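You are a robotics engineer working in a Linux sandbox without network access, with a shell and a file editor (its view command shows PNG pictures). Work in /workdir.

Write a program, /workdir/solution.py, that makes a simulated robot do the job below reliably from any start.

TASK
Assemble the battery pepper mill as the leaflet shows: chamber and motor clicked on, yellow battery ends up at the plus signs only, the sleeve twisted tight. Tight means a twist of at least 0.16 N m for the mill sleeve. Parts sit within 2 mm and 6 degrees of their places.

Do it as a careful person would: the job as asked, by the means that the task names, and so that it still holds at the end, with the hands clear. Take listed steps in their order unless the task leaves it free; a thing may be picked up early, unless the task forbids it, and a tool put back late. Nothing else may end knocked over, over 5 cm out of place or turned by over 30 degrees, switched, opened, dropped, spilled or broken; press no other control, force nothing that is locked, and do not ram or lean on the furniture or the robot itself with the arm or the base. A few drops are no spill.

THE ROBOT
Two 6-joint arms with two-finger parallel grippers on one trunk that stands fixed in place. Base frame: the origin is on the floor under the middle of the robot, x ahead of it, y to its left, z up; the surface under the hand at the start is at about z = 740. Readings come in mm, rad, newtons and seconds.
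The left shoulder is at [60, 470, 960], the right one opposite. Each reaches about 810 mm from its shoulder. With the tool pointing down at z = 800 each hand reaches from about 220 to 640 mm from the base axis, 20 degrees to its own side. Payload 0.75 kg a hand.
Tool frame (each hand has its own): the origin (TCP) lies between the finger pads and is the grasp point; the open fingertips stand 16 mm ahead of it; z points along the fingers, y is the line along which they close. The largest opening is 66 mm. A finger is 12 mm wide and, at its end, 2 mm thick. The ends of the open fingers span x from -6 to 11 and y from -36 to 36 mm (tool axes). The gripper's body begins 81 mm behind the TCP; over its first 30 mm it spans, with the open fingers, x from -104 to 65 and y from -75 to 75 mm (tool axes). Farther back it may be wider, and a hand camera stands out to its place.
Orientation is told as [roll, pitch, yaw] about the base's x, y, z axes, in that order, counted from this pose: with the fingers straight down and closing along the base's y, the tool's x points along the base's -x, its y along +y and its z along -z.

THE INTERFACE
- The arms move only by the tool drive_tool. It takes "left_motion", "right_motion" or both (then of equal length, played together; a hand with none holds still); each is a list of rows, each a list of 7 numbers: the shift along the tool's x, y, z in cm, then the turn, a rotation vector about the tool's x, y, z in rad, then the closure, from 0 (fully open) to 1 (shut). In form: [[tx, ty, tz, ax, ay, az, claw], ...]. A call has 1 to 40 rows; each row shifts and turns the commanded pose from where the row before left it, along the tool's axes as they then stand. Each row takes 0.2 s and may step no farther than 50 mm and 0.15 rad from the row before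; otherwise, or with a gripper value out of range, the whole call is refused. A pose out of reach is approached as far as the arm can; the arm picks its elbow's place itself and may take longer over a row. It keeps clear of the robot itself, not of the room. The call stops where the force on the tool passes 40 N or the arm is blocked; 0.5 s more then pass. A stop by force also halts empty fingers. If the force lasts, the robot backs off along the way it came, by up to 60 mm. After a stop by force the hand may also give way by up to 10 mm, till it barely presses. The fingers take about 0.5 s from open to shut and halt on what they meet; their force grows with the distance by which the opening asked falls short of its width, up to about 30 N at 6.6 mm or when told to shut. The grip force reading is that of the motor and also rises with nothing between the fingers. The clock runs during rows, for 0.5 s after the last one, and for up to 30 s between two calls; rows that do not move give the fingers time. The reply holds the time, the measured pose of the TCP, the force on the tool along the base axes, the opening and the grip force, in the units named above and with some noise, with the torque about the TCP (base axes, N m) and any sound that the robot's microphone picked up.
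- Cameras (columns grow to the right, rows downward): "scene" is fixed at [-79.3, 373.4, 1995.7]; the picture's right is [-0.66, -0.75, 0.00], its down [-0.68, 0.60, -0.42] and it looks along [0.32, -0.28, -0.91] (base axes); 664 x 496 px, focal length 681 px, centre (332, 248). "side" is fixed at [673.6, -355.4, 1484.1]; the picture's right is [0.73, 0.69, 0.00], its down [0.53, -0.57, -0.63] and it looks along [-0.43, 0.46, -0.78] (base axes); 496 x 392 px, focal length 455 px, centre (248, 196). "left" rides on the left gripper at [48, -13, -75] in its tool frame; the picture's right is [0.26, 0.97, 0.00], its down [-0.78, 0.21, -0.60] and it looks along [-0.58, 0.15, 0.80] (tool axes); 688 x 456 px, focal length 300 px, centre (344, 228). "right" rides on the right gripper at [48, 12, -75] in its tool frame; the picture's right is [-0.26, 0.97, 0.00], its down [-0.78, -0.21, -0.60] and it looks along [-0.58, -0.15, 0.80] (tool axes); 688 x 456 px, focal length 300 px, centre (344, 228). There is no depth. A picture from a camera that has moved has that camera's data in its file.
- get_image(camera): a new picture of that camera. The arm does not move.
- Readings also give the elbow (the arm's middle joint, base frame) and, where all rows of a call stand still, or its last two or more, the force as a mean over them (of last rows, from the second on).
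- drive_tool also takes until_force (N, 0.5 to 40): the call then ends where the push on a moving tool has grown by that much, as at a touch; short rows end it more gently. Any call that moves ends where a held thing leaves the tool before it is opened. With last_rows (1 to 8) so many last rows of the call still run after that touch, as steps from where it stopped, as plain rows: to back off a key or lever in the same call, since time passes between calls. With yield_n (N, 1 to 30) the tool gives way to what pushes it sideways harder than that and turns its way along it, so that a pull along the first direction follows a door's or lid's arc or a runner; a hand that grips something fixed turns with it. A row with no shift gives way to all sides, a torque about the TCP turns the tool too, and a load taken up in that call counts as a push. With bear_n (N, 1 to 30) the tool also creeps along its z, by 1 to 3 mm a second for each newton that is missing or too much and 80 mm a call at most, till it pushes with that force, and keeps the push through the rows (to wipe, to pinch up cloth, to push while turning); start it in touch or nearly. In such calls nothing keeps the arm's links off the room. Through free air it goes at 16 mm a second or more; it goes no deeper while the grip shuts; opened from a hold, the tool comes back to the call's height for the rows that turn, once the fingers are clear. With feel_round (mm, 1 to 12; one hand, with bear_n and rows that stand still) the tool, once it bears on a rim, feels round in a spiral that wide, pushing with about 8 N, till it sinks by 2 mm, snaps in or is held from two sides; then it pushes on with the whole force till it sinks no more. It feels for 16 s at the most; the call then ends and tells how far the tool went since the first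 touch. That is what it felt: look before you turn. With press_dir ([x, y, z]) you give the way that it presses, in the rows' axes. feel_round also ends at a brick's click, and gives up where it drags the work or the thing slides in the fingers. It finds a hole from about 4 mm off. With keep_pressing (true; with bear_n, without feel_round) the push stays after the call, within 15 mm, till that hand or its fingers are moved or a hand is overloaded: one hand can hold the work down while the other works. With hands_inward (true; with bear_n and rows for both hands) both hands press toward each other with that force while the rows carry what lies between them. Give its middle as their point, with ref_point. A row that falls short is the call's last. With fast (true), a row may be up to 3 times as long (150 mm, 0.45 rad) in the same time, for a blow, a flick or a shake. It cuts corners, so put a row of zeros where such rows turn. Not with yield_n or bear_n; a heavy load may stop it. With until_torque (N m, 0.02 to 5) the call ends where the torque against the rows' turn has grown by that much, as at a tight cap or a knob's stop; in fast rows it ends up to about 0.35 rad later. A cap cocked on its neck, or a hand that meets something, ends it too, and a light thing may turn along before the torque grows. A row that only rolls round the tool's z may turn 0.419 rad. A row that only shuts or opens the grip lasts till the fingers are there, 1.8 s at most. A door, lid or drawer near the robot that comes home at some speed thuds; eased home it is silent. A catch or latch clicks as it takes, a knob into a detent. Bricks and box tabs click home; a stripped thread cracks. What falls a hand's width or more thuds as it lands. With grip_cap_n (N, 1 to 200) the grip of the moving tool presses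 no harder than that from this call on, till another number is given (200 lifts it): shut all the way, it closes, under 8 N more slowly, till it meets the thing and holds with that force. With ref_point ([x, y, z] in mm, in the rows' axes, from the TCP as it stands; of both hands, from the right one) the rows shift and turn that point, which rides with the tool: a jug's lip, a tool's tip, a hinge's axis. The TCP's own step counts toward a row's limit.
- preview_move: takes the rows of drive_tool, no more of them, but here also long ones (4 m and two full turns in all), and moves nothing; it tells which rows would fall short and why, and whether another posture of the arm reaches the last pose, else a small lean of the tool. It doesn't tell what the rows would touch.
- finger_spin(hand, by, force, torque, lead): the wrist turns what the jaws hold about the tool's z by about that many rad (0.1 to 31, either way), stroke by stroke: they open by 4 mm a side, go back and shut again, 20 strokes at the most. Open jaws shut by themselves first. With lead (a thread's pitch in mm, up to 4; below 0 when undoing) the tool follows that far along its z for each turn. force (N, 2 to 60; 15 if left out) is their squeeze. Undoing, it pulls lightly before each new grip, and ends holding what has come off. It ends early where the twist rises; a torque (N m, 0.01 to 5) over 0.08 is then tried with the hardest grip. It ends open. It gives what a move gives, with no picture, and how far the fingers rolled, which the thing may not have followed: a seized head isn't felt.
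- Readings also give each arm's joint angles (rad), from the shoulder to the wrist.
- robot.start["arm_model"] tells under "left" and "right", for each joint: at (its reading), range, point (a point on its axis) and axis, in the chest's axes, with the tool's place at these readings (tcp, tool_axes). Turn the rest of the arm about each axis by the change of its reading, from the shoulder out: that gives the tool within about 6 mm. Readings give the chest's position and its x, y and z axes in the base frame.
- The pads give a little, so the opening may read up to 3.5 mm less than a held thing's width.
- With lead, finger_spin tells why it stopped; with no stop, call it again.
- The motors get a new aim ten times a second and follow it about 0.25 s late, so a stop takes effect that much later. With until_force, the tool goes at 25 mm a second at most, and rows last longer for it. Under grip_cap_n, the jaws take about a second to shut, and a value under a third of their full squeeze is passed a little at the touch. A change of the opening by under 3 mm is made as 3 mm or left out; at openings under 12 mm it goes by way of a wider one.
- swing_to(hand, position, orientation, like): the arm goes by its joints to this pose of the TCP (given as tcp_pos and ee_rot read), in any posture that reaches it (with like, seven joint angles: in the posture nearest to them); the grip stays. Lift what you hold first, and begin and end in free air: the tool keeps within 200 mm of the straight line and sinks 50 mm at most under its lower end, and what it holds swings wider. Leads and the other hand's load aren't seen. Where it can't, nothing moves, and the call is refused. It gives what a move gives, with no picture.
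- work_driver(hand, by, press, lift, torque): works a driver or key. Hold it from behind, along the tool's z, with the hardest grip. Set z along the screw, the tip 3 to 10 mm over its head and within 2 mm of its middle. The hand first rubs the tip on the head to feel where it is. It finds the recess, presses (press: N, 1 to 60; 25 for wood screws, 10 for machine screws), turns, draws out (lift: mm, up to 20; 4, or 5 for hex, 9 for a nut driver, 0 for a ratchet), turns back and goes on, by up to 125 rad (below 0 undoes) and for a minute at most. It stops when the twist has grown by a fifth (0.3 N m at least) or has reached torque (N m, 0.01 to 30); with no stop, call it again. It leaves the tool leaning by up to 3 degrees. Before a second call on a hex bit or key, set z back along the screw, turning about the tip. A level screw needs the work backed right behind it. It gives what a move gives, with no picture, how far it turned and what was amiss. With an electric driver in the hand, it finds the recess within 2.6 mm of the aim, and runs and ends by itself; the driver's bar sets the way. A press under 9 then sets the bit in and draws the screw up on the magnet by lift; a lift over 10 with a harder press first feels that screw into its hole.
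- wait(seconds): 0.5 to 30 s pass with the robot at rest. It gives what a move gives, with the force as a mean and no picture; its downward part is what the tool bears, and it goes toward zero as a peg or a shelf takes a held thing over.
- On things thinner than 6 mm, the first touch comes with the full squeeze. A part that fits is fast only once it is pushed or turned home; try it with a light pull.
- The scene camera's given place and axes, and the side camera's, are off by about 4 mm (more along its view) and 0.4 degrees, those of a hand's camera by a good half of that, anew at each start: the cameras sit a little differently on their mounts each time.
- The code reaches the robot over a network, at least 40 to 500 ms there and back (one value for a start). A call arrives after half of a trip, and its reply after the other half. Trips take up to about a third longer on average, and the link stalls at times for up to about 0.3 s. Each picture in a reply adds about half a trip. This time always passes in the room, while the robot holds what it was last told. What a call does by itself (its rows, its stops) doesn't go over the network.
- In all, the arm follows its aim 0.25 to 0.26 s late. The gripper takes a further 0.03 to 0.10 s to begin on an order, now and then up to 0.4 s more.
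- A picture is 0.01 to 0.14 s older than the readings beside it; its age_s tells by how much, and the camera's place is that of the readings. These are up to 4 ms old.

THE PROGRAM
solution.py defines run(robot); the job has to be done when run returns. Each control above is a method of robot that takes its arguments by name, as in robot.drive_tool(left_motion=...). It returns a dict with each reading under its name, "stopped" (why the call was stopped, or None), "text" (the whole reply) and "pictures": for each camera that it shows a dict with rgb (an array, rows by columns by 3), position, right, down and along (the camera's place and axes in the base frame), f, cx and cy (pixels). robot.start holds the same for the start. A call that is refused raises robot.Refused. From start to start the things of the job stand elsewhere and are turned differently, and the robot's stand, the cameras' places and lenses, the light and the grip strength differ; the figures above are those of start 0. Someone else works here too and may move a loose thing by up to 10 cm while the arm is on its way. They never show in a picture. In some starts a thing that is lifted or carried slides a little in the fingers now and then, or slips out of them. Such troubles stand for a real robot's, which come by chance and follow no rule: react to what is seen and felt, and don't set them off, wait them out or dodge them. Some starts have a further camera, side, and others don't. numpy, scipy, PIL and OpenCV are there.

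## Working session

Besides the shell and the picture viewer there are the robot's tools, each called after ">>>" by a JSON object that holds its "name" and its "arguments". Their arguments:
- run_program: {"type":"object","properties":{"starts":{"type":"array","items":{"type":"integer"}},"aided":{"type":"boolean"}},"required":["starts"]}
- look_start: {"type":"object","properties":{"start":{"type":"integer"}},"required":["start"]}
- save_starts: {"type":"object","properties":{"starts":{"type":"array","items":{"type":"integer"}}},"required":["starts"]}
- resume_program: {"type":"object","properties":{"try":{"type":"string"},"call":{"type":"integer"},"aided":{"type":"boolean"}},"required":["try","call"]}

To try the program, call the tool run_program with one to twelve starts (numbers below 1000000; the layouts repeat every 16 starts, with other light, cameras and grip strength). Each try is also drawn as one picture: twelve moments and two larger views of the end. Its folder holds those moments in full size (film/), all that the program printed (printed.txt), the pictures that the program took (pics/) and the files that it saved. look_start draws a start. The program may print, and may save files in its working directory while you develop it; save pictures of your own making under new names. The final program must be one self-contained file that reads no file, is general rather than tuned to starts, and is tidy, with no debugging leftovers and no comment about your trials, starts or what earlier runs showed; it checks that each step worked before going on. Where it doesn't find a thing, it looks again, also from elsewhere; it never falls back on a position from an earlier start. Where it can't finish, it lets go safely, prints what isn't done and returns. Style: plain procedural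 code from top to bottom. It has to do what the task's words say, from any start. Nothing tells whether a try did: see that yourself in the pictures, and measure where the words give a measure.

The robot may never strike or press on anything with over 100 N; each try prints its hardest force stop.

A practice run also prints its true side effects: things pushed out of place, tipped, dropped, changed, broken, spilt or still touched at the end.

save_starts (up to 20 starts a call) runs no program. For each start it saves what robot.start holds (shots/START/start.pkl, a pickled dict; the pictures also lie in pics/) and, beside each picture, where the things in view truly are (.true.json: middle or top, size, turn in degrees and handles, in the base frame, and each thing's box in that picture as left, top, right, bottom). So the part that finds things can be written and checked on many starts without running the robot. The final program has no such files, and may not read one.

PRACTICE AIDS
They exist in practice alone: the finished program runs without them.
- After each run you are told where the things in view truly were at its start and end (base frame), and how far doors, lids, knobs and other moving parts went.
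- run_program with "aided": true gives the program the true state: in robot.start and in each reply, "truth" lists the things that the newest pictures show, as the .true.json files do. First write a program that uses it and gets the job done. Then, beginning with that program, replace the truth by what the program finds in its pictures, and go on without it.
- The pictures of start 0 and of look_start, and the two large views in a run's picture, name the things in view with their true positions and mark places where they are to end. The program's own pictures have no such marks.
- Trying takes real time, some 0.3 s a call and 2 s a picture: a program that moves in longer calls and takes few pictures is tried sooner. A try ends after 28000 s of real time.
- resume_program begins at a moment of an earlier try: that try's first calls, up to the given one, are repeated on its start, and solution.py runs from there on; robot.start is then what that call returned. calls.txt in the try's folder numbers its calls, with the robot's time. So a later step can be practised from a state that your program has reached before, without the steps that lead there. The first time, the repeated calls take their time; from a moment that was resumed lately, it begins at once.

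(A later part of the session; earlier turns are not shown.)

>>> {"name": "run_program", "arguments": {"starts": [215,220,225,227,228,230,233,234,236,239]}}

```text
start 215: the program ran to its end; ended at 1560 s after 1039 calls; force stops 0; side effects: none; picture: runs/043_start215/film.png
truly, at the start (base frame, mm): mill foot middle [427.0, -9.0, 760.0], turned -122.0 degrees; burr ring middle [302.0, 98.0, 753.0], turned -60.0 degrees; burr shaft middle [488.0, -36.0, 769.0], turned -67.0 degrees; battery middle [356.0, -174.0, 757.0], turned -96.0 degrees; battery middle [351.0, -219.0, 757.0], turned -96.0 degrees; battery middle [346.0, -265.0, 757.0], turned -96.0 degrees; battery middle [341.0, -311.0, 757.0], turned -96.0 degrees; pepper chamber middle [524.0, 139.0, 769.0], turned -21.0 degrees; motor unit middle [344.0, 286.0, 764.0], turned 118.0 degrees; mill sleeve middle [497.0, -253.0, 775.0], turned 149.0 degrees; battery parts board middle [398.0, -247.0, 749.0], turned -96.0 degrees; grinder parts board middle [400.0, 174.0, 745.0], turned -76.0 degrees; leaflet middle [685.0, -68.0, 873.0], turned -90.0 degrees; marshmallow pack middle [430.0, -503.0, 752.0], turned -94.0 degrees; milk chocolate middle [345.0, -505.0, 748.0], turned -87.0 degrees; mint chocolate middle [270.0, -505.0, 748.0], turned -93.0 degrees
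truly, at the end (base frame, mm): mill foot middle [293.0, 22.0, 760.0], turned -38.0 degrees; burr ring middle [292.0, 22.0, 773.0], turned -15.0 degrees; burr shaft middle [292.0, 21.0, 794.0], turned 9.0 degrees; battery middle [305.0, 19.0, 906.0], turned 102.0 degrees; battery middle [289.0, 9.0, 906.0], turned -20.0 degrees; battery middle [281.0, 26.0, 906.0], turned 116.0 degrees; battery middle [297.0, 34.0, 906.0], turned -17.0 degrees; pepper chamber middle [293.0, 22.0, 797.0], turned 166.0 degrees; motor unit middle [293.0, 22.0, 865.0], turned 28.0 degrees; mill sleeve middle [293.0, 22.0, 896.0], turned 66.0 degrees; battery parts board middle [396.0, -252.0, 749.0], turned -95.0 degrees; mint chocolate middle [270.0, -505.0, 748.0], turned -93.0 degrees; milk chocolate middle [345.0, -505.0, 748.0], turned -87.0 degrees; grinder parts board middle [400.0, 174.0, 745.0], turned -76.0 degrees; marshmallow pack middle [430.0, -503.0, 752.0], turned -94.0 degrees; brown pizza box left front ear middle [308.0, -602.0, 741.0], turned to -0.0 degrees (shut 90.0, open 0.0)
truly, parts that move: brown pizza box left side turns from 90 (shut) to 0 (open) degrees: 0 at the start, 0 to 0 on the way, 0 at the end; brown pizza box left front ear turns from 90 (shut) to 0 (open) degrees: -0 at the start, -0 to -0 on the way, -0 at the end; brown pizza box left back ear turns from 90 (shut) to 0 (open) degrees: 0 at the start, 0 to 0 on the way, 0 at the end; brown pizza box left lid wing turns from 90 (shut) to 0 (open) degrees: 0 at the start, 0 to 0 on the way, 0 at the end
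[]

start 220: the program ran to its end; ended at 1635 s after 1100 calls; force stops 0; side effects: none; picture: runs/043_start220/film.png
truly, at the start (base frame, mm): mill foot middle [407.0, 29.0, 760.0], turned -87.0 degrees; burr ring middle [383.0, 400.0, 748.0], turned -139.0 degrees; burr shaft middle [271.0, 333.0, 747.0], turned 76.0 degrees; battery middle [355.0, -87.0, 757.0], turned -90.0 degrees; battery middle [355.0, -133.0, 757.0], turned -90.0 degrees; battery middle [355.0, -179.0, 757.0], turned -90.0 degrees; battery middle [355.0, -225.0, 757.0], turned -90.0 degrees; pepper chamber middle [406.0, 186.0, 772.0], turned 92.0 degrees; motor unit middle [481.0, 8.0, 764.0], turned 151.0 degrees; mill sleeve middle [513.0, -111.0, 776.0], turned 142.0 degrees; grinder parts board middle [405.0, 240.0, 745.0], turned -93.0 degrees; battery parts board middle [405.0, -155.0, 749.0], turned -90.0 degrees; milk chocolate middle [345.0, -405.0, 748.0], turned -87.0 degrees; mint chocolate middle [270.0, -405.0, 748.0], turned -93.0 degrees; marshmallow pack middle [430.0, -402.0, 752.0], turned -94.0 degrees; leaflet middle [679.0, 29.0, 873.0], turned -87.0 degrees
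truly, at the end (base frame, mm): mill foot middle [302.0, 61.0, 760.0], turned -177.0 degrees; burr ring middle [302.0, 62.0, 773.0], turned 146.0 degrees; burr shaft middle [302.0, 62.0, 794.0], turned -133.0 degrees; battery middle [293.0, 53.0, 906.0], turned 23.0 degrees; battery middle [293.0, 69.0, 906.0], turned 164.0 degrees; battery middle [313.0, 53.0, 906.0], turned 139.0 degrees; battery middle [311.0, 70.0, 906.0], turned -2.0 degrees; pepper chamber middle [302.0, 61.0, 797.0], turned 52.0 degrees; motor unit middle [302.0, 61.0, 865.0], turned 1.0 degrees; mill sleeve middle [302.0, 61.0, 896.0], turned 113.0 degrees; mint chocolate middle [270.0, -405.0, 748.0], turned -93.0 degrees; milk chocolate middle [345.0, -405.0, 748.0], turned -87.0 degrees; marshmallow pack middle [430.0, -402.0, 752.0], turned -94.0 degrees; grinder parts board middle [406.0, 239.0, 745.0], turned -93.0 degrees; brown pizza box left front ear middle [309.0, -502.0, 741.0], turned to -0.0 degrees (shut 90.0, open 0.0); brown pizza box left side middle [418.0, -502.0, 741.0], turned to 0.0 degrees (shut 90.0, open 0.0)
truly, parts that move: brown pizza box left front ear turns from 90 (shut) to 0 (open) degrees: -0 at the start, -0 to -0 on the way, -0 at the end; brown pizza box left side turns from 90 (shut) to 0 (open) degrees: 0 at the start, 0 to 0 on the way, 0 at the end
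[]

start 225: the program ran to its end; ended at 1516 s after 1063 calls; force stops 0; side effects: none; picture: runs/043_start225/film.png
truly, at the start (base frame, mm): mill foot middle [472.0, 134.0, 760.0], turned -114.0 degrees; burr ring middle [582.0, 99.0, 748.0], turned 125.0 degrees; burr shaft middle [590.0, 236.0, 769.0], turned 79.0 degrees; battery middle [406.0, 25.0, 757.0], turned -95.0 degrees; battery middle [402.0, -21.0, 757.0], turned -95.0 degrees; battery middle [398.0, -67.0, 757.0], turned -95.0 degrees; battery middle [393.0, -113.0, 757.0], turned -95.0 degrees; pepper chamber middle [525.0, 427.0, 772.0], turned 1.0 degrees; motor unit middle [507.0, 246.0, 764.0], turned -103.0 degrees; mill sleeve middle [491.0, -4.0, 776.0], turned -36.0 degrees; grinder parts board middle [475.0, 385.0, 745.0], turned -94.0 degrees; battery parts board middle [450.0, -48.0, 749.0], turned -95.0 degrees; mint chocolate middle [320.0, -305.0, 748.0], turned -93.0 degrees; leaflet middle [753.0, 146.0, 873.0], turned -89.0 degrees; milk chocolate middle [395.0, -305.0, 748.0], turned -87.0 degrees; marshmallow pack middle [480.0, -303.0, 752.0], turned -94.0 degrees
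truly, at the end (base frame, mm): mill foot middle [321.0, 114.0, 760.0], turned -84.0 degrees; burr ring middle [321.0, 114.0, 773.0], turned -14.0 degrees; burr shaft middle [321.0, 113.0, 794.0], turned 139.0 degrees; battery middle [333.0, 115.0, 906.0], turned -79.0 degrees; battery middle [308.0, 114.0, 906.0], turned 80.0 degrees; battery middle [322.0, 102.0, 906.0], turned 6.0 degrees; battery middle [320.0, 127.0, 906.0], turned -2.0 degrees; pepper chamber middle [321.0, 114.0, 797.0], turned -80.0 degrees; motor unit middle [321.0, 114.0, 865.0], turned 48.0 degrees; mill sleeve middle [321.0, 114.0, 896.0], turned -96.0 degrees; mint chocolate middle [320.0, -305.0, 748.0], turned -93.0 degrees; milk chocolate middle [395.0, -305.0, 748.0], turned -87.0 degrees; brown pizza box left front ear middle [358.0, -402.0, 741.0], turned to -0.0 degrees (shut 90.0, open 0.0); marshmallow pack middle [480.0, -303.0, 752.0], turned -94.0 degrees; brown pizza box inner wall middle [306.0, -505.0, 741.0], turned to 0.0 degrees (shut 90.0, open 0.0); brown pizza box wall top middle [333.0, -505.0, 741.0], turned to -0.0 degrees (shut 90.0, open 0.0)
truly, parts that move: brown pizza box left front ear turns from 90 (shut) to 0 (open) degrees: -0 at the start, -0 to -0 on the way, -0 at the end; brown pizza box inner wall turns from 90 (shut) to 0 (open) degrees: 0 at the start, 0 to 0 on the way, 0 at the end; brown pizza box wall top turns from 90 (shut) to 0 (open) degrees: -0 at the start, -0 to -0 on the way, -0 at the end; brown pizza box left side turns from 90 (shut) to 0 (open) degrees: 0 at the start, 0 to 0 on the way, 0 at the end; brown pizza box front wall turns from 90 (shut) to 0 (open) degrees: -0 at the start, -0 to -0 on the way, -0 at the end; brown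 pizza box left back ear turns from 90 (shut) to 0 (open) degrees: 0 at the start, 0 to 0 on the way, 0 at the end; brown pizza box left lid wing turns from 90 (shut) to 0 (open) degrees: 0 at the start, 0 to 0 on the way, 0 at the end
[]

start 227: the program ran to its end; ended at 1585 s after 1102 calls; force stops 0; side effects: none; picture: runs/043_start227/film.png
truly, at the start (base frame, mm): mill foot middle [474.0, 198.0, 760.0], turned -92.0 degrees; burr ring middle [584.0, 92.0, 748.0], turned 116.0 degrees; burr shaft middle [315.0, 268.0, 769.0], turned -178.0 degrees; battery middle [405.0, 13.0, 757.0], turned -90.0 degrees; battery middle [405.0, -33.0, 757.0], turned -90.0 degrees; battery middle [405.0, -79.0, 757.0], turned -90.0 degrees; battery middle [405.0, -125.0, 757.0], turned -90.0 degrees; pepper chamber middle [514.0, 304.0, 772.0], turned 67.0 degrees; motor unit middle [602.0, 432.0, 764.0], turned -92.0 degrees; mill sleeve middle [567.0, -41.0, 773.0], turned -83.0 degrees; battery parts board middle [455.0, -55.0, 749.0], turned -90.0 degrees; grinder parts board middle [476.0, 398.0, 745.0], turned -93.0 degrees; mint chocolate middle [320.0, -305.0, 748.0], turned -93.0 degrees; milk chocolate middle [395.0, -305.0, 748.0], turned -87.0 degrees; leaflet middle [715.0, 160.0, 873.0], turned -90.0 degrees; marshmallow pack middle [480.0, -303.0, 752.0], turned -94.0 degrees
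truly, at the end (base frame, mm): mill foot middle [315.0, 103.0, 760.0], turned -139.0 degrees; burr ring middle [315.0, 102.0, 773.0], turned -18.0 degrees; burr shaft middle [315.0, 102.0, 794.0], turned 148.0 degrees; battery middle [326.0, 99.0, 906.0], turned -112.0 degrees; battery middle [303.0, 106.0, 906.0], turned 70.0 degrees; battery middle [318.0, 114.0, 906.0], turned -23.0 degrees; battery middle [311.0, 91.0, 906.0], turned -16.0 degrees; pepper chamber middle [315.0, 103.0, 797.0], turned 13.0 degrees; motor unit middle [315.0, 103.0, 865.0], turned 27.0 degrees; mill sleeve middle [315.0, 103.0, 896.0], turned -165.0 degrees; mint chocolate middle [320.0, -305.0, 748.0], turned -93.0 degrees; brown pizza box left front ear middle [358.0, -402.0, 741.0], turned to -0.0 degrees (shut 90.0, open 0.0); milk chocolate middle [395.0, -305.0, 748.0], turned -87.0 degrees; brown pizza box inner wall middle [306.0, -505.0, 741.0], turned to 0.0 degrees (shut 90.0, open 0.0); brown pizza box wall top middle [333.0, -505.0, 741.0], turned to -0.0 degrees (shut 90.0, open 0.0); brown pizza box front wall middle [360.0, -505.0, 741.0], turned to -0.0 degrees (shut 90.0, open 0.0)
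truly, parts that move: brown pizza box left front ear turns from 90 (shut) to 0 (open) degrees: -0 at the start, -0 to -0 on the way, -0 at the end; brown pizza box front wall turns from 90 (shut) to 0 (open) degrees: -0 at the start, -0 to -0 on the way, -0 at the end; brown pizza box left side turns from 90 (shut) to 0 (open) degrees: 0 at the start, 0 to 0 on the way, 0 at the end; brown pizza box inner wall turns from 90 (shut) to 0 (open) degrees: 0 at the start, 0 to 0 on the way, 0 at the end; brown pizza box wall top turns from 90 (shut) to 0 (open) degrees: -0 at the start, -0 to -0 on the way, -0 at the end; brown pizza box left back ear turns from 90 (shut) to 0 (open) degrees: 0 at the start, 0 to 0 on the way, 0 at the end
[]

start 228: the program ran to its end; ended at 2585 s after 1432 calls; force stops 0; side effects: none; picture: runs/043_start228/film.png
truly, at the start (base frame, mm): mill foot middle [507.0, 113.0, 760.0], turned -80.0 degrees; burr ring middle [548.0, 344.0, 758.0], turned 60.0 degrees; burr shaft middle [604.0, 186.0, 769.0], turned -69.0 degrees; battery middle [455.0, -37.0, 757.0], turned -90.0 degrees; battery middle [455.0, -83.0, 757.0], turned -90.0 degrees; battery middle [455.0, -129.0, 757.0], turned -90.0 degrees; battery middle [455.0, -175.0, 757.0], turned -90.0 degrees; pepper chamber middle [493.0, 397.0, 772.0], turned -56.0 degrees; motor unit middle [358.0, 396.0, 770.0], turned 158.0 degrees; mill sleeve middle [597.0, -70.0, 776.0], turned -152.0 degrees; battery parts board middle [505.0, -105.0, 749.0], turned -90.0 degrees; grinder parts board middle [490.0, 333.0, 745.0], turned -103.0 degrees; mint chocolate middle [370.0, -355.0, 748.0], turned -93.0 degrees; milk chocolate middle [445.0, -355.0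, 748.0], turned -87.0 degrees; marshmallow pack middle [530.0, -353.0, 752.0], turned -94.0 degrees; cracker pack middle [630.0, -337.0, 751.0], turned -88.0 degrees
truly, at the end (base frame, mm): mill foot middle [348.0, 58.0, 760.0], turned 160.0 degrees; burr ring middle [347.0, 58.0, 773.0], turned 151.0 degrees; burr shaft middle [347.0, 58.0, 794.0], turned -49.0 degrees; battery middle [455.0, -37.0, 757.0], turned -90.0 degrees; battery middle [455.0, -83.0, 757.0], turned -90.0 degrees; battery middle [455.0, -129.0, 757.0], turned -90.0 degrees; battery middle [455.0, -175.0, 757.0], turned -90.0 degrees; pepper chamber middle [348.0, 58.0, 797.0], turned -134.0 degrees; motor unit middle [867.0, 788.0, 764.0], turned 18.0 degrees; mill sleeve middle [597.0, -70.0, 776.0], turned -152.0 degrees; mint chocolate middle [370.0, -355.0, 748.0], turned -93.0 degrees; milk chocolate middle [445.0, -355.0, 748.0], turned -87.0 degrees; brown pizza box left front ear middle [408.0, -452.0, 741.0], turned to -0.0 degrees (shut 90.0, open 0.0); grinder parts board middle [490.0, 333.0, 745.0], turned -103.0 degrees; marshmallow pack middle [530.0, -353.0, 752.0], turned -94.0 degrees; brown pizza box inner wall middle [356.0, -555.0, 741.0], turned to 0.0 degrees (shut 90.0, open 0.0)
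truly, parts that move: brown pizza box left front ear turns from 90 (shut) to 0 (open) degrees: -0 at the start, -0 to -0 on the way, -0 at the end; brown pizza box inner wall turns from 90 (shut) to 0 (open) degrees: 0 at the start, 0 to 0 on the way, 0 at the end; brown pizza box wall top turns from 90 (shut) to 0 (open) degrees: -0 at the start, -0 to -0 on the way, -0 at the end; brown pizza box left side turns from 90 (shut) to 0 (open) degrees: 0 at the start, 0 to 0 on the way, 0 at the end; brown pizza box front wall turns from 90 (shut) to 0 (open) degrees: -0 at the start, -0 to -0 on the way, -0 at the end; brown pizza box left back ear turns from 90 (shut) to 0 (open) degrees: 0 at the start, 0 to 0 on the way, 0 at the end; brown pizza box right side turns from 90 (shut) to 0 (open) degrees: 0 at the start, 0 to 0 on the way, 0 at the end; brown pizza box right front ear turns from 90 (shut) to 0 (open) degrees: -0 at the start, -0 to -0 on the way, -0 at the end
['put on the motor', 'put on the battery', 'put on the battery', 'put on the battery', 'put on the battery', 'put on the sleeve', 'twist the sleeve tight']

start 230: the program ran to its end; ended at 867 s after 517 calls; force stops 0; side effects: none; picture: runs/043_start230/film.png
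truly, at the start (base frame, mm): mill foot middle [370.0, 78.0, 760.0], turned -77.0 degrees; burr ring middle [453.0, 443.0, 753.0], turned -145.0 degrees; burr shaft middle [495.0, 181.0, 769.0], turned 114.0 degrees; battery middle [305.0, -37.0, 757.0], turned -90.0 degrees; battery middle [305.0, -83.0, 757.0], turned -90.0 degrees; battery middle [305.0, -129.0, 757.0], turned -90.0 degrees; battery middle [305.0, -175.0, 757.0], turned -90.0 degrees; pepper chamber middle [421.0, 324.0, 772.0], turned -120.0 degrees; motor unit middle [371.0, 208.0, 770.0], turned -100.0 degrees; mill sleeve middle [453.0, -123.0, 776.0], turned 177.0 degrees; grinder parts board middle [379.0, 342.0, 745.0], turned -94.0 degrees; battery parts board middle [355.0, -105.0, 749.0], turned -90.0 degrees; leaflet middle [643.0, 116.0, 873.0], turned -96.0 degrees; milk chocolate middle [295.0, -355.0, 748.0], turned -87.0 degrees; mint chocolate middle [220.0, -355.0, 748.0], turned -93.0 degrees; marshmallow pack middle [380.0, -353.0, 752.0], turned -94.0 degrees
truly, at the end (base frame, mm): mill foot middle [370.0, 78.0, 760.0], turned -77.0 degrees; burr ring middle [454.0, 444.0, 753.0], turned -146.0 degrees; burr shaft middle [495.0, 181.0, 769.0], turned 114.0 degrees; battery middle [305.0, -37.0, 757.0], turned -90.0 degrees; battery middle [305.0, -83.0, 757.0], turned -90.0 degrees; battery middle [305.0, -129.0, 757.0], turned -90.0 degrees; battery middle [305.0, -175.0, 757.0], turned -90.0 degrees; pepper chamber middle [420.0, 326.0, 772.0], turned -122.0 degrees; motor unit middle [228.0, 168.0, 764.0], turned 84.0 degrees; mill sleeve middle [453.0, -123.0, 776.0], turned 177.0 degrees; milk chocolate middle [295.0, -355.0, 748.0], turned -87.0 degrees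; mint chocolate middle [220.0, -355.0, 748.0], turned -93.0 degrees; marshmallow pack middle [380.0, -353.0, 752.0], turned -94.0 degrees; grinder parts board middle [379.0, 346.0, 745.0], turned -95.0 degrees; brown pizza box left front ear middle [258.0, -452.0, 741.0], turned to -0.0 degrees (shut 90.0, open 0.0); brown pizza box left side middle [368.0, -452.0, 741.0], turned to 0.0 degrees (shut 90.0, open 0.0)
truly, parts that move: brown pizza box left front ear turns from 90 (shut) to 0 (open) degrees: -0 at the start, -0 to -0 on the way, -0 at the end; brown pizza box left side turns from 90 (shut) to 0 (open) degrees: 0 at the start, 0 to 0 on the way, 0 at the end; brown pizza box left back ear turns from 90 (shut) to 0 (open) degrees: 0 at the start, 0 to 0 on the way, 0 at the end; brown pizza box left lid wing turns from 90 (shut) to 0 (open) degrees: 0 at the start, 0 to 0 on the way, 0 at the end; brown pizza box front wall turns from 90 (shut) to 0 (open) degrees: -0 at the start, -0 to -0 on the way, -0 at the end; brown pizza box wall top turns from 90 (shut) to 0 (open) degrees: -0 at the start, -0 to -0 on the way, -0 at the end; brown pizza box back wall turns from 90 (shut) to 0 (open) degrees: -0 at the start, -0 to -0 on the way, -0 at the end
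['put on the burr ring', 'put on the burr shaft', 'put on the chamber', 'put on the motor', 'put on the battery', 'put on the battery', 'put on the battery', 'put on the battery', 'put on the sleeve', 'twist the sleeve tight']

start 233: the program ran to its end; ended at 1939 s after 1089 calls; force stops 0; side effects: none; picture: runs/043_start233/film.png
truly, at the start (base frame, mm): mill foot middle [503.0, 20.0, 760.0], turned -128.0 degrees; burr ring middle [331.0, 75.0, 748.0], turned -90.0 degrees; burr shaft middle [400.0, -18.0, 769.0], turned -47.0 degrees; battery middle [405.0, -136.0, 757.0], turned -90.0 degrees; battery middle [405.0, -182.0, 757.0], turned -90.0 degrees; battery middle [405.0, -228.0, 757.0], turned -90.0 degrees; battery middle [405.0, -274.0, 757.0], turned -90.0 degrees; pepper chamber middle [495.0, 152.0, 772.0], turned -2.0 degrees; motor unit middle [324.0, 216.0, 770.0], turned -166.0 degrees; mill sleeve middle [583.0, -188.0, 766.0], turned -4.0 degrees; battery parts board middle [455.0, -205.0, 749.0], turned -90.0 degrees; grinder parts board middle [466.0, 223.0, 745.0], turned -106.0 degrees; mint chocolate middle [320.0, -455.0, 748.0], turned -93.0 degrees
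truly, at the end (base frame, mm): mill foot middle [403.0, 90.0, 760.0], turned 150.0 degrees; burr ring middle [404.0, 90.0, 773.0], turned -114.0 degrees; burr shaft middle [404.0, 91.0, 794.0], turned -31.0 degrees; battery middle [391.0, 89.0, 906.0], turned 71.0 degrees; battery middle [401.0, 103.0, 906.0], turned -71.0 degrees; battery middle [404.0, 78.0, 906.0], turned -76.0 degrees; battery middle [416.0, 90.0, 906.0], turned 135.0 degrees; pepper chamber middle [403.0, 90.0, 797.0], turned -34.0 degrees; motor unit middle [403.0, 90.0, 865.0], turned 49.0 degrees; mill sleeve middle [403.0, 90.0, 896.0], turned 90.0 degrees; mint chocolate middle [320.0, -455.0, 748.0], turned -93.0 degrees; milk chocolate middle [395.0, -455.0, 748.0], turned -87.0 degrees; grinder parts board middle [466.0, 223.0, 745.0], turned -106.0 degrees; marshmallow pack middle [480.0, -452.0, 752.0], turned -94.0 degrees; battery parts board middle [454.0, -207.0, 749.0], turned -90.0 degrees; brown pizza box left front ear middle [359.0, -552.0, 741.0], turned to -0.0 degrees (shut 90.0, open 0.0)
truly, parts that move: brown pizza box left front ear turns from 90 (shut) to 0 (open) degrees: -0 at the start, -0 to -0 on the way, -0 at the end; brown pizza box left side turns from 90 (shut) to 0 (open) degrees: 0 at the start, 0 to 0 on the way, 0 at the end; brown pizza box left back ear turns from 90 (shut) to 0 (open) degrees: 0 at the start, 0 to 0 on the way, 0 at the end
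[]

start 234: the program ran to its end; ended at 1633 s after 1058 calls; force stops 0; side effects: none; picture: runs/043_start234/film.png
truly, at the start (base frame, mm): mill foot middle [380.0, 166.0, 760.0], turned -89.0 degrees; burr ring middle [292.0, 149.0, 748.0], turned 61.0 degrees; burr shaft middle [294.0, 228.0, 769.0], turned -64.0 degrees; battery middle [350.0, 34.0, 757.0], turned -119.0 degrees; battery middle [328.0, -6.0, 757.0], turned -119.0 degrees; battery middle [306.0, -47.0, 757.0], turned -119.0 degrees; battery middle [284.0, -87.0, 757.0], turned -119.0 degrees; pepper chamber middle [317.0, 308.0, 772.0], turned -118.0 degrees; motor unit middle [366.0, 433.0, 772.0], turned -40.0 degrees; mill sleeve middle [395.0, -55.0, 776.0], turned -165.0 degrees; battery parts board middle [361.0, -50.0, 749.0], turned -119.0 degrees; grinder parts board middle [339.0, 364.0, 745.0], turned -92.0 degrees; leaflet middle [650.0, 195.0, 873.0], turned -81.0 degrees; milk chocolate middle [295.0, -305.0, 748.0], turned -87.0 degrees; mint chocolate middle [220.0, -305.0, 748.0], turned -93.0 degrees; marshmallow pack middle [380.0, -303.0, 752.0], turned -94.0 degrees
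truly, at the end (base frame, mm): mill foot middle [366.0, 150.0, 760.0], turned -110.0 degrees; burr ring middle [366.0, 151.0, 773.0], turned 38.0 degrees; burr shaft middle [366.0, 151.0, 794.0], turned -82.0 degrees; battery middle [354.0, 153.0, 906.0], turned -16.0 degrees; battery middle [379.0, 147.0, 906.0], turned 102.0 degrees; battery middle [370.0, 162.0, 906.0], turned -63.0 degrees; battery middle [362.0, 138.0, 906.0], turned -62.0 degrees; pepper chamber middle [366.0, 150.0, 797.0], turned -138.0 degrees; motor unit middle [366.0, 150.0, 865.0], turned 27.0 degrees; mill sleeve middle [366.0, 150.0, 896.0], turned 62.0 degrees; milk chocolate middle [295.0, -305.0, 748.0], turned -87.0 degrees; grinder parts board middle [339.0, 364.0, 745.0], turned -92.0 degrees; marshmallow pack middle [380.0, -303.0, 752.0], turned -94.0 degrees; mint chocolate middle [220.0, -305.0, 748.0], turned -93.0 degrees; brown pizza box left front ear middle [258.0, -402.0, 741.0], turned to -0.0 degrees (shut 90.0, open 0.0); brown pizza box left side middle [368.0, -402.0, 741.0], turned to 0.0 degrees (shut 90.0, open 0.0)
truly, parts that move: brown pizza box left front ear turns from 90 (shut) to 0 (open) degrees: -0 at the start, -0 to -0 on the way, -0 at the end; brown pizza box left side turns from 90 (shut) to 0 (open) degrees: 0 at the start, 0 to 0 on the way, 0 at the end; brown pizza box left back ear turns from 90 (shut) to 0 (open) degrees: 0 at the start, 0 to 0 on the way, 0 at the end; brown pizza box left lid wing turns from 90 (shut) to 0 (open) degrees: 0 at the start, 0 to 0 on the way, 0 at the end; brown pizza box front wall turns from 90 (shut) to 0 (open) degrees: -0 at the start, -0 to -0 on the way, -0 at the end
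[]

start 236: the program ran to its end; ended at 1869 s after 1254 calls; force stops 0; side effects: none; picture: runs/043_start236/film.png
truly, at the start (base frame, mm): mill foot middle [407.0, 29.0, 760.0], turned -87.0 degrees; burr ring middle [383.0, 400.0, 748.0], turned -139.0 degrees; burr shaft middle [271.0, 333.0, 747.0], turned 76.0 degrees; battery middle [355.0, -87.0, 757.0], turned -90.0 degrees; battery middle [355.0, -133.0, 757.0], turned -90.0 degrees; battery middle [355.0, -179.0, 757.0], turned -90.0 degrees; battery middle [355.0, -225.0, 757.0], turned -90.0 degrees; pepper chamber middle [406.0, 185.0, 772.0], turned 92.0 degrees; motor unit middle [481.0, 8.0, 764.0], turned 151.0 degrees; mill sleeve middle [513.0, -112.0, 776.0], turned 142.0 degrees; grinder parts board middle [405.0, 239.0, 745.0], turned -93.0 degrees; battery parts board middle [405.0, -155.0, 749.0], turned -90.0 degrees; marshmallow pack middle [430.0, -403.0, 752.0], turned -94.0 degrees; milk chocolate middle [345.0, -405.0, 748.0], turned -87.0 degrees; mint chocolate middle [270.0, -405.0, 748.0], turned -93.0 degrees; cracker pack middle [530.0, -387.0, 751.0], turned -88.0 degrees
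truly, at the end (base frame, mm): mill foot middle [312.0, 68.0, 760.0], turned -66.0 degrees; burr ring middle [311.0, 68.0, 773.0], turned 120.0 degrees; burr shaft middle [312.0, 67.0, 794.0], turned -161.0 degrees; battery middle [302.0, 75.0, 906.0], turned -70.0 degrees; battery middle [303.0, 58.0, 906.0], turned 89.0 degrees; battery middle [319.0, 78.0, 906.0], turned 46.0 degrees; battery middle [323.0, 60.0, 906.0], turned -79.0 degrees; pepper chamber middle [312.0, 68.0, 797.0], turned 53.0 degrees; motor unit middle [312.0, 68.0, 865.0], turned -82.0 degrees; mill sleeve middle [312.0, 68.0, 896.0], turned 24.0 degrees; mint chocolate middle [270.0, -405.0, 748.0], turned -93.0 degrees; milk chocolate middle [345.0, -405.0, 748.0], turned -87.0 degrees; marshmallow pack middle [430.0, -403.0, 752.0], turned -94.0 degrees; grinder parts board middle [405.0, 239.0, 745.0], turned -93.0 degrees; brown pizza box left front ear middle [308.0, -502.0, 741.0], turned to -0.0 degrees (shut 90.0, open 0.0); brown pizza box left side middle [418.0, -502.0, 741.0], turned to 0.0 degrees (shut 90.0, open 0.0)
truly, parts that move: brown pizza box left front ear turns from 90 (shut) to 0 (open) degrees: -0 at the start, -0 to -0 on the way, -0 at the end; brown pizza box left side turns from 90 (shut) to 0 (open) degrees: 0 at the start, 0 to 0 on the way, 0 at the end; brown pizza box left back ear turns from 90 (shut) to 0 (open) degrees: 0 at the start, 0 to 0 on the way, 0 at the end
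[]

start 239: the program ran to its end; ended at 1794 s after 1176 calls; force stops 0; side effects: none; picture: runs/043_start239/film.png
truly, at the start (base frame, mm): mill foot middle [491.0, 138.0, 760.0], turned -91.0 degrees; burr ring middle [350.0, 362.0, 753.0], turned -105.0 degrees; burr shaft middle [323.0, 93.0, 769.0], turned -147.0 degrees; battery middle [428.0, 47.0, 757.0], turned -94.0 degrees; battery middle [425.0, 1.0, 757.0], turned -94.0 degrees; battery middle [422.0, -45.0, 757.0], turned -94.0 degrees; battery middle [419.0, -90.0, 757.0], turned -94.0 degrees; pepper chamber middle [540.0, 271.0, 772.0], turned 24.0 degrees; motor unit middle [332.0, 237.0, 764.0], turned -115.0 degrees; mill sleeve middle [523.0, -27.0, 823.0], turned -94.0 degrees; grinder parts board middle [461.0, 347.0, 745.0], turned -107.0 degrees; battery parts board middle [474.0, -24.0, 749.0], turned -94.0 degrees; leaflet middle [737.0, 158.0, 873.0], turned -88.0 degrees; mint chocolate middle [320.0, -305.0, 748.0], turned -93.0 degrees; milk chocolate middle [395.0, -305.0, 748.0], turned -87.0 degrees; marshmallow pack middle [480.0, -303.0, 752.0], turned -94.0 degrees
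truly, at the end (base frame, mm): mill foot middle [289.0, 146.0, 760.0], turned 114.0 degrees; burr ring middle [289.0, 147.0, 773.0], turned -37.0 degrees; burr shaft middle [289.0, 147.0, 794.0], turned -174.0 degrees; battery middle [277.0, 148.0, 906.0], turned 96.0 degrees; battery middle [287.0, 135.0, 906.0], turned -97.0 degrees; battery middle [292.0, 159.0, 906.0], turned 144.0 degrees; battery middle [301.0, 145.0, 906.0], turned -40.0 degrees; pepper chamber middle [289.0, 146.0, 797.0], turned -20.0 degrees; motor unit middle [289.0, 146.0, 865.0], turned -55.0 degrees; mill sleeve middle [289.0, 146.0, 896.0], turned 71.0 degrees; mint chocolate middle [320.0, -305.0, 748.0], turned -93.0 degrees; brown pizza box left front ear middle [358.0, -402.0, 741.0], turned to -0.0 degrees (shut 90.0, open 0.0); milk chocolate middle [395.0, -305.0, 748.0], turned -87.0 degrees; grinder parts board middle [461.0, 347.0, 745.0], turned -107.0 degrees; brown pizza box inner wall middle [306.0, -505.0, 741.0], turned to 0.0 degrees (shut 90.0, open 0.0); brown pizza box wall top middle [333.0, -505.0, 741.0], turned to -0.0 degrees (shut 90.0, open 0.0)
truly, parts that move: brown pizza box left front ear turns from 90 (shut) to 0 (open) degrees: -0 at the start, -0 to -0 on the way, -0 at the end; brown pizza box inner wall turns from 90 (shut) to 0 (open) degrees: 0 at the start, 0 to 0 on the way, 0 at the end; brown pizza box wall top turns from 90 (shut) to 0 (open) degrees: -0 at the start, -0 to -0 on the way, -0 at the end; brown pizza box left side turns from 90 (shut) to 0 (open) degrees: 0 at the start, 0 to 0 on the way, 0 at the end; brown pizza box front wall turns from 90 (shut) to 0 (open) degrees: -0 at the start, -0 to -0 on the way, -0 at the end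; brown pizza box left lid wing turns from 90 (shut) to 0 (open) degrees: 0 at the start, 0 to 0 on the way, 0 at the end
[]
```

```bash
cd /workdir; for r in runs/043_*; do echo "$r: $(grep -E '^[0-9]+ s: ' $r/log.txt | cut -c1-90 | head -8 | tr '\n' '|')"; done | cut -c1-520; for s in 228 230; do echo "=== $s"; grep -v "DEV fit\|DEV found\|DEV stand\|DEV edge" runs/043_start$s/log.txt | cut -c1-330 | awk '/CHECKPOINT 1 /,/CHECKPOINT 5 /' | head -42; done
```

```text
runs/043_start215: 
runs/043_start220: 
runs/043_start225: 
runs/043_start227: 
runs/043_start228: 178 s: the motor is not where it was taken to be|311 s: not to be seen: motor|999 s: not to be seen: motor|1154 s: not to be seen: motor|1310 s: not to be seen: motor|1466 s: not to be seen: motor|1618 s: not to be seen: motor|1768 s: not to be seen: motor|
runs/043_start230: 218 s: the motor has slid in the fingers|238 s: the motor has slid in the fingers|261 s: the motor is not where it was taken to be|423 s: the burr ring is not where it was taken to be|570 s: the burr ring is not where it was taken to be|726 s: there is no way to take the burr ring to its place|750 s: there is no way to take the burr ring to its place|769 s: there is no way to take the burr ring to its place|
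runs/043_start233: 
runs/043_start234: 
runs/043_start236: 1698 s: the sleeve does not feel tight yet|
runs/043_start239: 1070 s: the right hand was stopped: stopped in row 4 (right hand): the held thing left the|1072 s: the right hand was stopped: stopped in row 1 (right hand): the held thing left the|
=== 228
CHECKPOINT 1 call 84 t 160.7
=== mill 0 [] cpu 57 MB 450
DEV secure motor 0.3302413740423535 left (array([410. , 285. , 802.5]), array([0., 0., 1.]))
DEV locate motor 1 2 0.01 0.01 0.01 0.02 0.02 0.02 0.01 best 0.57 [0. 0. 0.] 0.0
DEV labels 0.0 0.0 111.3
DEV labels 0.0 0.0 127.7
DEV examine motor [(0.01, 591, 100), (0.01, 573, 81)] [ 0.1 -0.7  0.5] [357.8 395.5 769.6]
178 s: the motor is not where it was taken to be
CHECKPOINT 2 call 94 t 183.5
=== mill 0 [] cpu 63 MB 450
DEV board 0.64 [490. 332. 750.] (190, 200)
DEV board 0.62 [ 504. -104.  750.] (200, 200)
DEV next board 0.1
DEV locate sleeve 1 5 0.64 best 0.64 [ 0.8  0.4 -0.4] 0.1
DEV locate foot 1 5 0.71 best 0.71 [-0.  -0.1 -0.1] 0.1
DEV locate battery 1 5 0.49 best 0.49 [ 0.  -0.1  0. ] 0.1
DEV locate battery 1 5 0.48 best 0.48 [-0.1 -0.2 -0. ] 0.0
DEV locate battery 1 5 0.52 best 0.52 [-0.  -0.1  0.2] 0.0
DEV locate battery 1 5 0.46 best 0.46 [ 0.   0.1 -0.4] 0.1
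DEV locate burr ring 1 5 0.71 best 0.71 [-0.2 -0.1  0.2] 0.0
DEV locate chamber 1 5 0.11 best 0.60 [0. 0. 0.] 0.0
DEV locate burr shaft 1 5 0.56 best 0.56 [-0.4  0.1  0.5] 0.1
DEV labels 0.0 0.0 5.6
DEV labels 0.0 0.0 61.1
DEV labels 0.0 0.0 92.4
DEV labels 0.0 0.0 30.8
DEV labels 0.0 0.0 94.0
DEV labels 0.0 0.0 0.1
DEV labels 0.0 0.0 488.4
DEV labels 0.0 0.0 107.4
DEV labels 0.0 0.0 539.0
DEV labels 238.4 109.7 534.3
DEV labels 0.0 0.0 426.4
DEV labels 0.0 0.0 25.0
DEV labels 0.0 0.0 138.6
DEV labels 0.0 0.0 107.8
DEV labels 0.0 0.0 140.9
DEV labels 0.0 0.0 63.7
DEV labels 0.0 0.0 434.6
DEV labels 0.0 0.0 357.4
DEV labels 0.0 0.0 69.6
DEV labels 0.0 0.0 0.0
=== 230
CHECKPOINT 1 call 84 t 143.0
=== mill 0 [] cpu 57 MB 450
DEV secure motor 0.36003073703429794 left (array([275. , 180. , 792.5]), array([0., 0., 1.]))
DEV locate motor 1 2 0.37 0.37 0.37 0.37 0.37 0.37 0.37 best 0.37 [-0.3 -0.2  0.5] 0.2
DEV labels 53.6 51.0 113.0
DEV labels 0.0 0.0 133.5
DEV examine motor [(0.38, 595, 98), (0.25, 539, 80)] [0.1 0.  0. ] [371.7 212.8 768.9]
DEV locate motor 1 1 0.41 0.20 0.41 0.41 0.40 0.25 0.40 best 0.41 [ 0.4  0.  -0. ] 0.2
DEV labels 89.9 84.6 179.2
DEV glide 66.7(1.0,0.0|-2) 59.9(1.5,0.0|3) 50.7(0.3,0.0|3) 43.2(0.8,0.0|4) 35.4(0.5,0.0|4) 27.3(0.5,0.0|5) 20.4(0.6,0.0|5) 14.5(0.4,0.0|3) 10.7(0.3,0.0|4) 7.5(0.9,0.0|4) 6.2(0.4,0.0|4) 4.3(0.5,0.0|4) 3.0(0.3,0.0|5) 1.6(0.2,0.0|4) 0.5(0.3,0.0|4) -0.6(0.4,0.0|4)
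DEV centre c0.4,0.1
DEV closed motor 43.4 23.9
DEV locate motor 1 1 0.46 0.38 0.45 0.19 0.15 0.16 0.10 0.19 0.10 0.42 0.08 0.00 best 0.46 [ 0.2 -0.  -0.1] 1.2
DEV locate foot 1 1 0.58 best 0.58 [-0.6  1.2 -1. ] 0.2
DEV locate motor 1 1 0.41 0.41 0.37 0.19 0.15 0.15 0.09 0.11 0.07 0.60 0.07 0.00 best 0.55 [ -2.8   0.  -40.8] 71.4
218 s: the motor has slid in the fingers
CHECKPOINT 2 call 128 t 225.1
=== mill 0 [] cpu 70 MB 450
DEV locate motor 1 1 0.07 0.00 0.25 0.00 0.04 0.34 0.04 0.19 0.06 0.07 0.05 0.03 best 0.34 [-22.6  -0.6  -6.5] 46.6
238 s: the motor has slid in the fingers
DEV glide 104.4(1.2,0.0|-4) 98.0(1.5,0.0|-5) 92.4(0.9,0.0|3) 83.4(0.7,0.0|4) 75.8(0.4,0.0|4) 68.5(0.2,0.0|4) 60.4(0.6,0.0|4)
261 s: the motor is not where it was taken to be
CHECKPOINT 3 call 155 t 268.9
=== mill 0 [] cpu 73 MB 450
DEV board 0.7 [378. 350. 750.] (190, 200)
DEV board 0.66 [ 358. -100.  750.] (200, 200)
DEV next board 0.12
DEV locate sleeve 1 5 0.70 best 0.70 [ 0.  -0.  -0.4] 0.1
DEV locate foot 1 5 0.67 best 0.67 [ 0.7 -1.   1.1] 0.0
DEV locate battery 1 5 0.57 best 0.57 [ 0.1 -0.3 -0.4] 0.1
DEV locate battery 1 5 0.55 best 0.55 [ 0.1  0.  -0.6] 0.1
DEV locate battery 1 5 0.55 best 0.55 [ 0.1  0.  -0.3] 0.0
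DEV locate battery 1 5 0.45 best 0.45 [ 0.1  0.1 -0.2] 0.0
DEV locate burr ring 1 5 0.31 best 0.31 [1.4 0.9 0.6] 0.0
DEV locate chamber 1 5 0.59 best 0.59 [-0.5  3.   0. ] 0.1
DEV locate burr shaft 1 5 0.45 best 0.45 [-0.3  0.1  0.8] 0.3
DEV labels 0.0 0.0 481.9
DEV labels 0.0 0.0 471.3
DEV labels 46.5 36.4 148.2
DEV labels 0.0 0.0 474.9
DEV labels 0.0 0.0 467.3
DEV labels 30.9 25.4 103.7
```

```bash
cd /workdir && ls runs/043_start228/pics | grep png | sed -n 28,40p | tr '\n' ' '; ls runs/043_start228/film; grep "DEV found" runs/043_start228/log.txt | head -20| cut -c1-150; grep -v "DEV fit\|DEV labels\|DEV stand\|DEV edge\|locate battery\|board" runs/043_start230/log.txt | cut -c1-250 | awk '/CHECKPOINT 3 /,/CHECKPOINT 11 /' | head -70
```

```text
094_right.png 098_right.png 1002_left.png 1005_left.png 1008_left.png 1011_left.png 1014_left.png 1017_left.png 1020_left.png 1023_left.png 1026_left.png 1029_left.png 102_right.png 00_0s.png
01_47s.png
02_96s.png
03_241s.png
04_383s.png
05_595s.png
06_819s.png
07_1019s.png
08_1256s.png
09_1739s.png
10_2145s.png
11_2585s.png
DEV found sleeve [([597.0, -70.0, 776.0], 0.76)]
DEV found foot [([507.0, 113.0, 761.0], 0.83)]
DEV found motor [([358.0, 396.0, 769.0], 0.65)]
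DEV found battery [([455.0, -128.0, 757.0], 0.64)]
DEV found battery [([455.0, -82.0, 756.0], 0.6)]
DEV found battery [([454.0, -174.0, 757.0], 0.59)]
DEV found battery [([455.0, -36.0, 757.0], 0.62)]
DEV found burr ring [([548.0, 344.0, 758.0], 0.85)]
DEV found chamber [([493.0, 397.0, 773.0], 0.65), ([522.0, -340.0, 762.0], 0.25)]
DEV found burr shaft [([604.0, 186.0, 770.0], 0.67)]
DEV found motor [([597.0, -333.0, 768.0], 0.12), ([130.0, -201.0, 764.0], 0.1)]
DEV found chamber [([515.0, 411.0, 773.0], 0.7), ([522.0, -340.0, 761.0], 0.27)]
DEV found motor [([600.0, -334.0, 765.0], 0.14), ([149.0, -289.0, 768.0], 0.13)]
DEV found motor [([136.0, 576.0, 762.0], 0.15), ([157.0, 545.0, 792.0], 0.14)]
DEV found motor [([159.0, 255.0, 789.0], 0.13), ([151.0, -178.0, 794.0], 0.13)]
DEV found motor [([154.0, 105.0, 792.0], 0.11), ([132.0, -234.0, 790.0], 0.1)]
DEV found motor [([144.0, -416.0, 797.0], 0.16), ([160.0, -199.0, 768.0], 0.14)]
DEV found motor [([146.0, -446.0, 795.0], 0.14), ([130.0, -478.0, 795.0], 0.12)]
DEV found motor [([153.0, 306.0, 791.0], 0.11), ([153.0, 252.0, 792.0], 0.11)]
DEV found motor [([602.0, -339.0, 762.0], 0.15), ([144.0, -432.0, 794.0], 0.11)]
CHECKPOINT 3 call 155 t 268.9
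=== mill 0 [] cpu 73 MB 450
DEV locate sleeve 1 5 0.70 best 0.70 [ 0.  -0.  -0.4] 0.1
DEV locate foot 1 5 0.67 best 0.67 [ 0.7 -1.   1.1] 0.0
DEV locate burr ring 1 5 0.31 best 0.31 [1.4 0.9 0.6] 0.0
DEV locate chamber 1 5 0.59 best 0.59 [-0.5  3.   0. ] 0.1
DEV locate burr shaft 1 5 0.45 best 0.45 [-0.3  0.1  0.8] 0.3
DEV found motor [([230.0, 172.0, 762.0], 0.52)]
DEV found burr ring [([453.0, 451.0, 751.0], 0.47), ([454.0, 451.0, 751.0], 0.43)]
CHECKPOINT 4 call 235 t 389.2
=== mill 0 [] cpu 87 MB 481
DEV foot [373.  84. 740.] [373.  84. 740.]
DEV locate foot 1 2 0.52 0.51 0.52 0.52 0.52 0.52 0.46 best 0.52 [-0.4 -0.2 -0.3] 0.2
DEV examine foot [(0.53, 475, 1), (0.51, 473, 0), (0.35, 278, 179), (0.25, 286, 180)] [0. 0. 0.] [372.1  83.3 760.5]
CHECKPOINT 5 call 243 t 404.6
=== mill 1 [372.3  83.5 740. ] cpu 89 MB 481
DEV locate burr ring 1 2 0.24 0.11 0.20 0.20 0.14 0.15 0.17 best 0.39 [0. 0. 0.] 0.0
DEV examine burr ring [(0.24, 219, 21), (0.26, 223, 0), (0.23, 225, 157), (0.25, 232, 180)] [ 0.2  1.3 -4. ] [452.9 452.6 746.8]
423 s: the burr ring is not where it was taken to be
CHECKPOINT 6 call 255 t 428.1
=== mill 1 [372.3  83.5 740. ] cpu 91 MB 481
DEV locate sleeve 1 5 0.69 best 0.69 [ 0.1 -0.2  0.1] 0.2
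DEV locate chamber 1 5 0.62 best 0.62 [ 0.2 -0.2 -0.9] 0.3
DEV locate burr shaft 1 5 0.52 best 0.52 [0.  0.2 0.4] 0.1
DEV locate motor 1 5 0.42 best 0.42 [ 0.2  0.1 -0.3] 0.0
DEV locate foot 1 5 0.62 best 0.62 [ 0.4 -0.2 -0.1] 0.1
DEV locate burr ring 2 5 0.59 best 0.59 [ 0.4 -0.1 -0.1] 0.1
DEV locate foot 1 5 0.62 best 0.62 [ 2.9 -0.3 -0.1] 0.1
DEV locate burr ring 2 5 0.59 best 0.59 [ 2.9 -0.3 -0.1] 0.1
DEV locate foot 1 5 0.62 best 0.62 [ 2.4 -0.7 -0.1] 0.1
DEV locate burr ring 2 5 0.60 best 0.60 [ 2.3 -0.6 -0.1] 0.1
DEV seated? [(0.5, 161), (0.49, 161), (0.23, 201)] 0.9611658717541071
DEV found burr ring [([453.0, 450.0, 754.0], 0.34), ([231.0, -374.0, 754.0], 0.48)]
CHECKPOINT 7 call 339 t 558.7
=== mill 1 [372.7  83.3 739.9] cpu 107 MB 484
DEV locate burr ring 1 2 0.17 0.18 0.22 0.26 0.27 0.11 0.13 best 0.41 [0. 0. 0.] 0.0
DEV examine burr ring [(0.25, 159, 72), (0.24, 168, 109)] [-1.5 -1.4 -1.8] [ 229.2 -375.1  752.2]
570 s: the burr ring is not where it was taken to be
CHECKPOINT 8 call 349 t 575.0
=== mill 1 [372.7  83.3 739.9] cpu 108 MB 484
DEV locate sleeve 1 5 0.63 best 0.63 [0.1 0.  0.1] 0.1
DEV locate chamber 1 5 0.61 best 0.61 [-0.4  0.3  1.1] 0.2
DEV locate burr shaft 1 5 0.44 best 0.44 [-0.  -0.1 -0.4] 0.1
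DEV locate motor 1 5 0.44 best 0.44 [ 0.  -0.1  0.1] 0.2
DEV locate foot 1 5 0.67 best 0.67 [0.2 0.3 0.4] 0.1
DEV locate burr ring 2 5 0.63 best 0.63 [0.1 0.3 0.2] 0.0
DEV locate foot 1 5 0.67 best 0.67 [ 3.4 -0.   0.4] 0.1
DEV locate burr ring 2 5 0.63 best 0.63 [3.4 0.  0.2] 0.1
DEV locate foot 1 5 0.67 best 0.67 [ 2.1 -1.3  0.4] 0.1
DEV locate burr ring 2 5 0.63 best 0.63 [ 2.  -1.2  0.2] 0.0
DEV seated? [(0.45, 142), (0.36, 168), (0.2, 183)] 0.9729729729729729
DEV found burr ring [([453.0, 450.0, 754.0], 0.33), ([453.0, 450.0, 755.0], 0.33)]
CHECKPOINT 9 call 433 t 712.6
=== mill 1 [372.8  83.7 740.3] cpu 127 MB 495
DEV locate burr ring 1 2 0.27 0.31 0.33 0.27 0.27 0.22 0.32 best 0.33 [16.5 14.7  0.3] 0.1
DEV examine burr ring [(0.34, 143, 76), (0.33, 141, 103)] [0.5 1.5 0.9] [ 234.9 -340.1  753. ]
DEV plan burr ring 0.0 None None 726.3
DEV detour 0.0 None None burr ring
726 s: there is no way to take the burr ring to its place
CHECKPOINT 10 call 444 t 732.5
=== mill 1 [372.8  83.7 740.3] cpu 131 MB 495
DEV locate burr ring 1 2 0.38 0.26 0.39 0.32 0.39 0.39 0.37 best 0.38 [-2.2  0.2  0.1] 0.1
DEV examine burr ring [(0.49, 114, 72), (0.4, 143, 101)] [ 2.7 -0.5 -0.7] [ 235.4 -340.3  752.4]
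DEV plan burr ring 0.0 None None 749.9
DEV detour 0.0 None None burr ring
750 s: there is no way to take the burr ring to its place
CHECKPOINT 11 call 457 t 756.0
```

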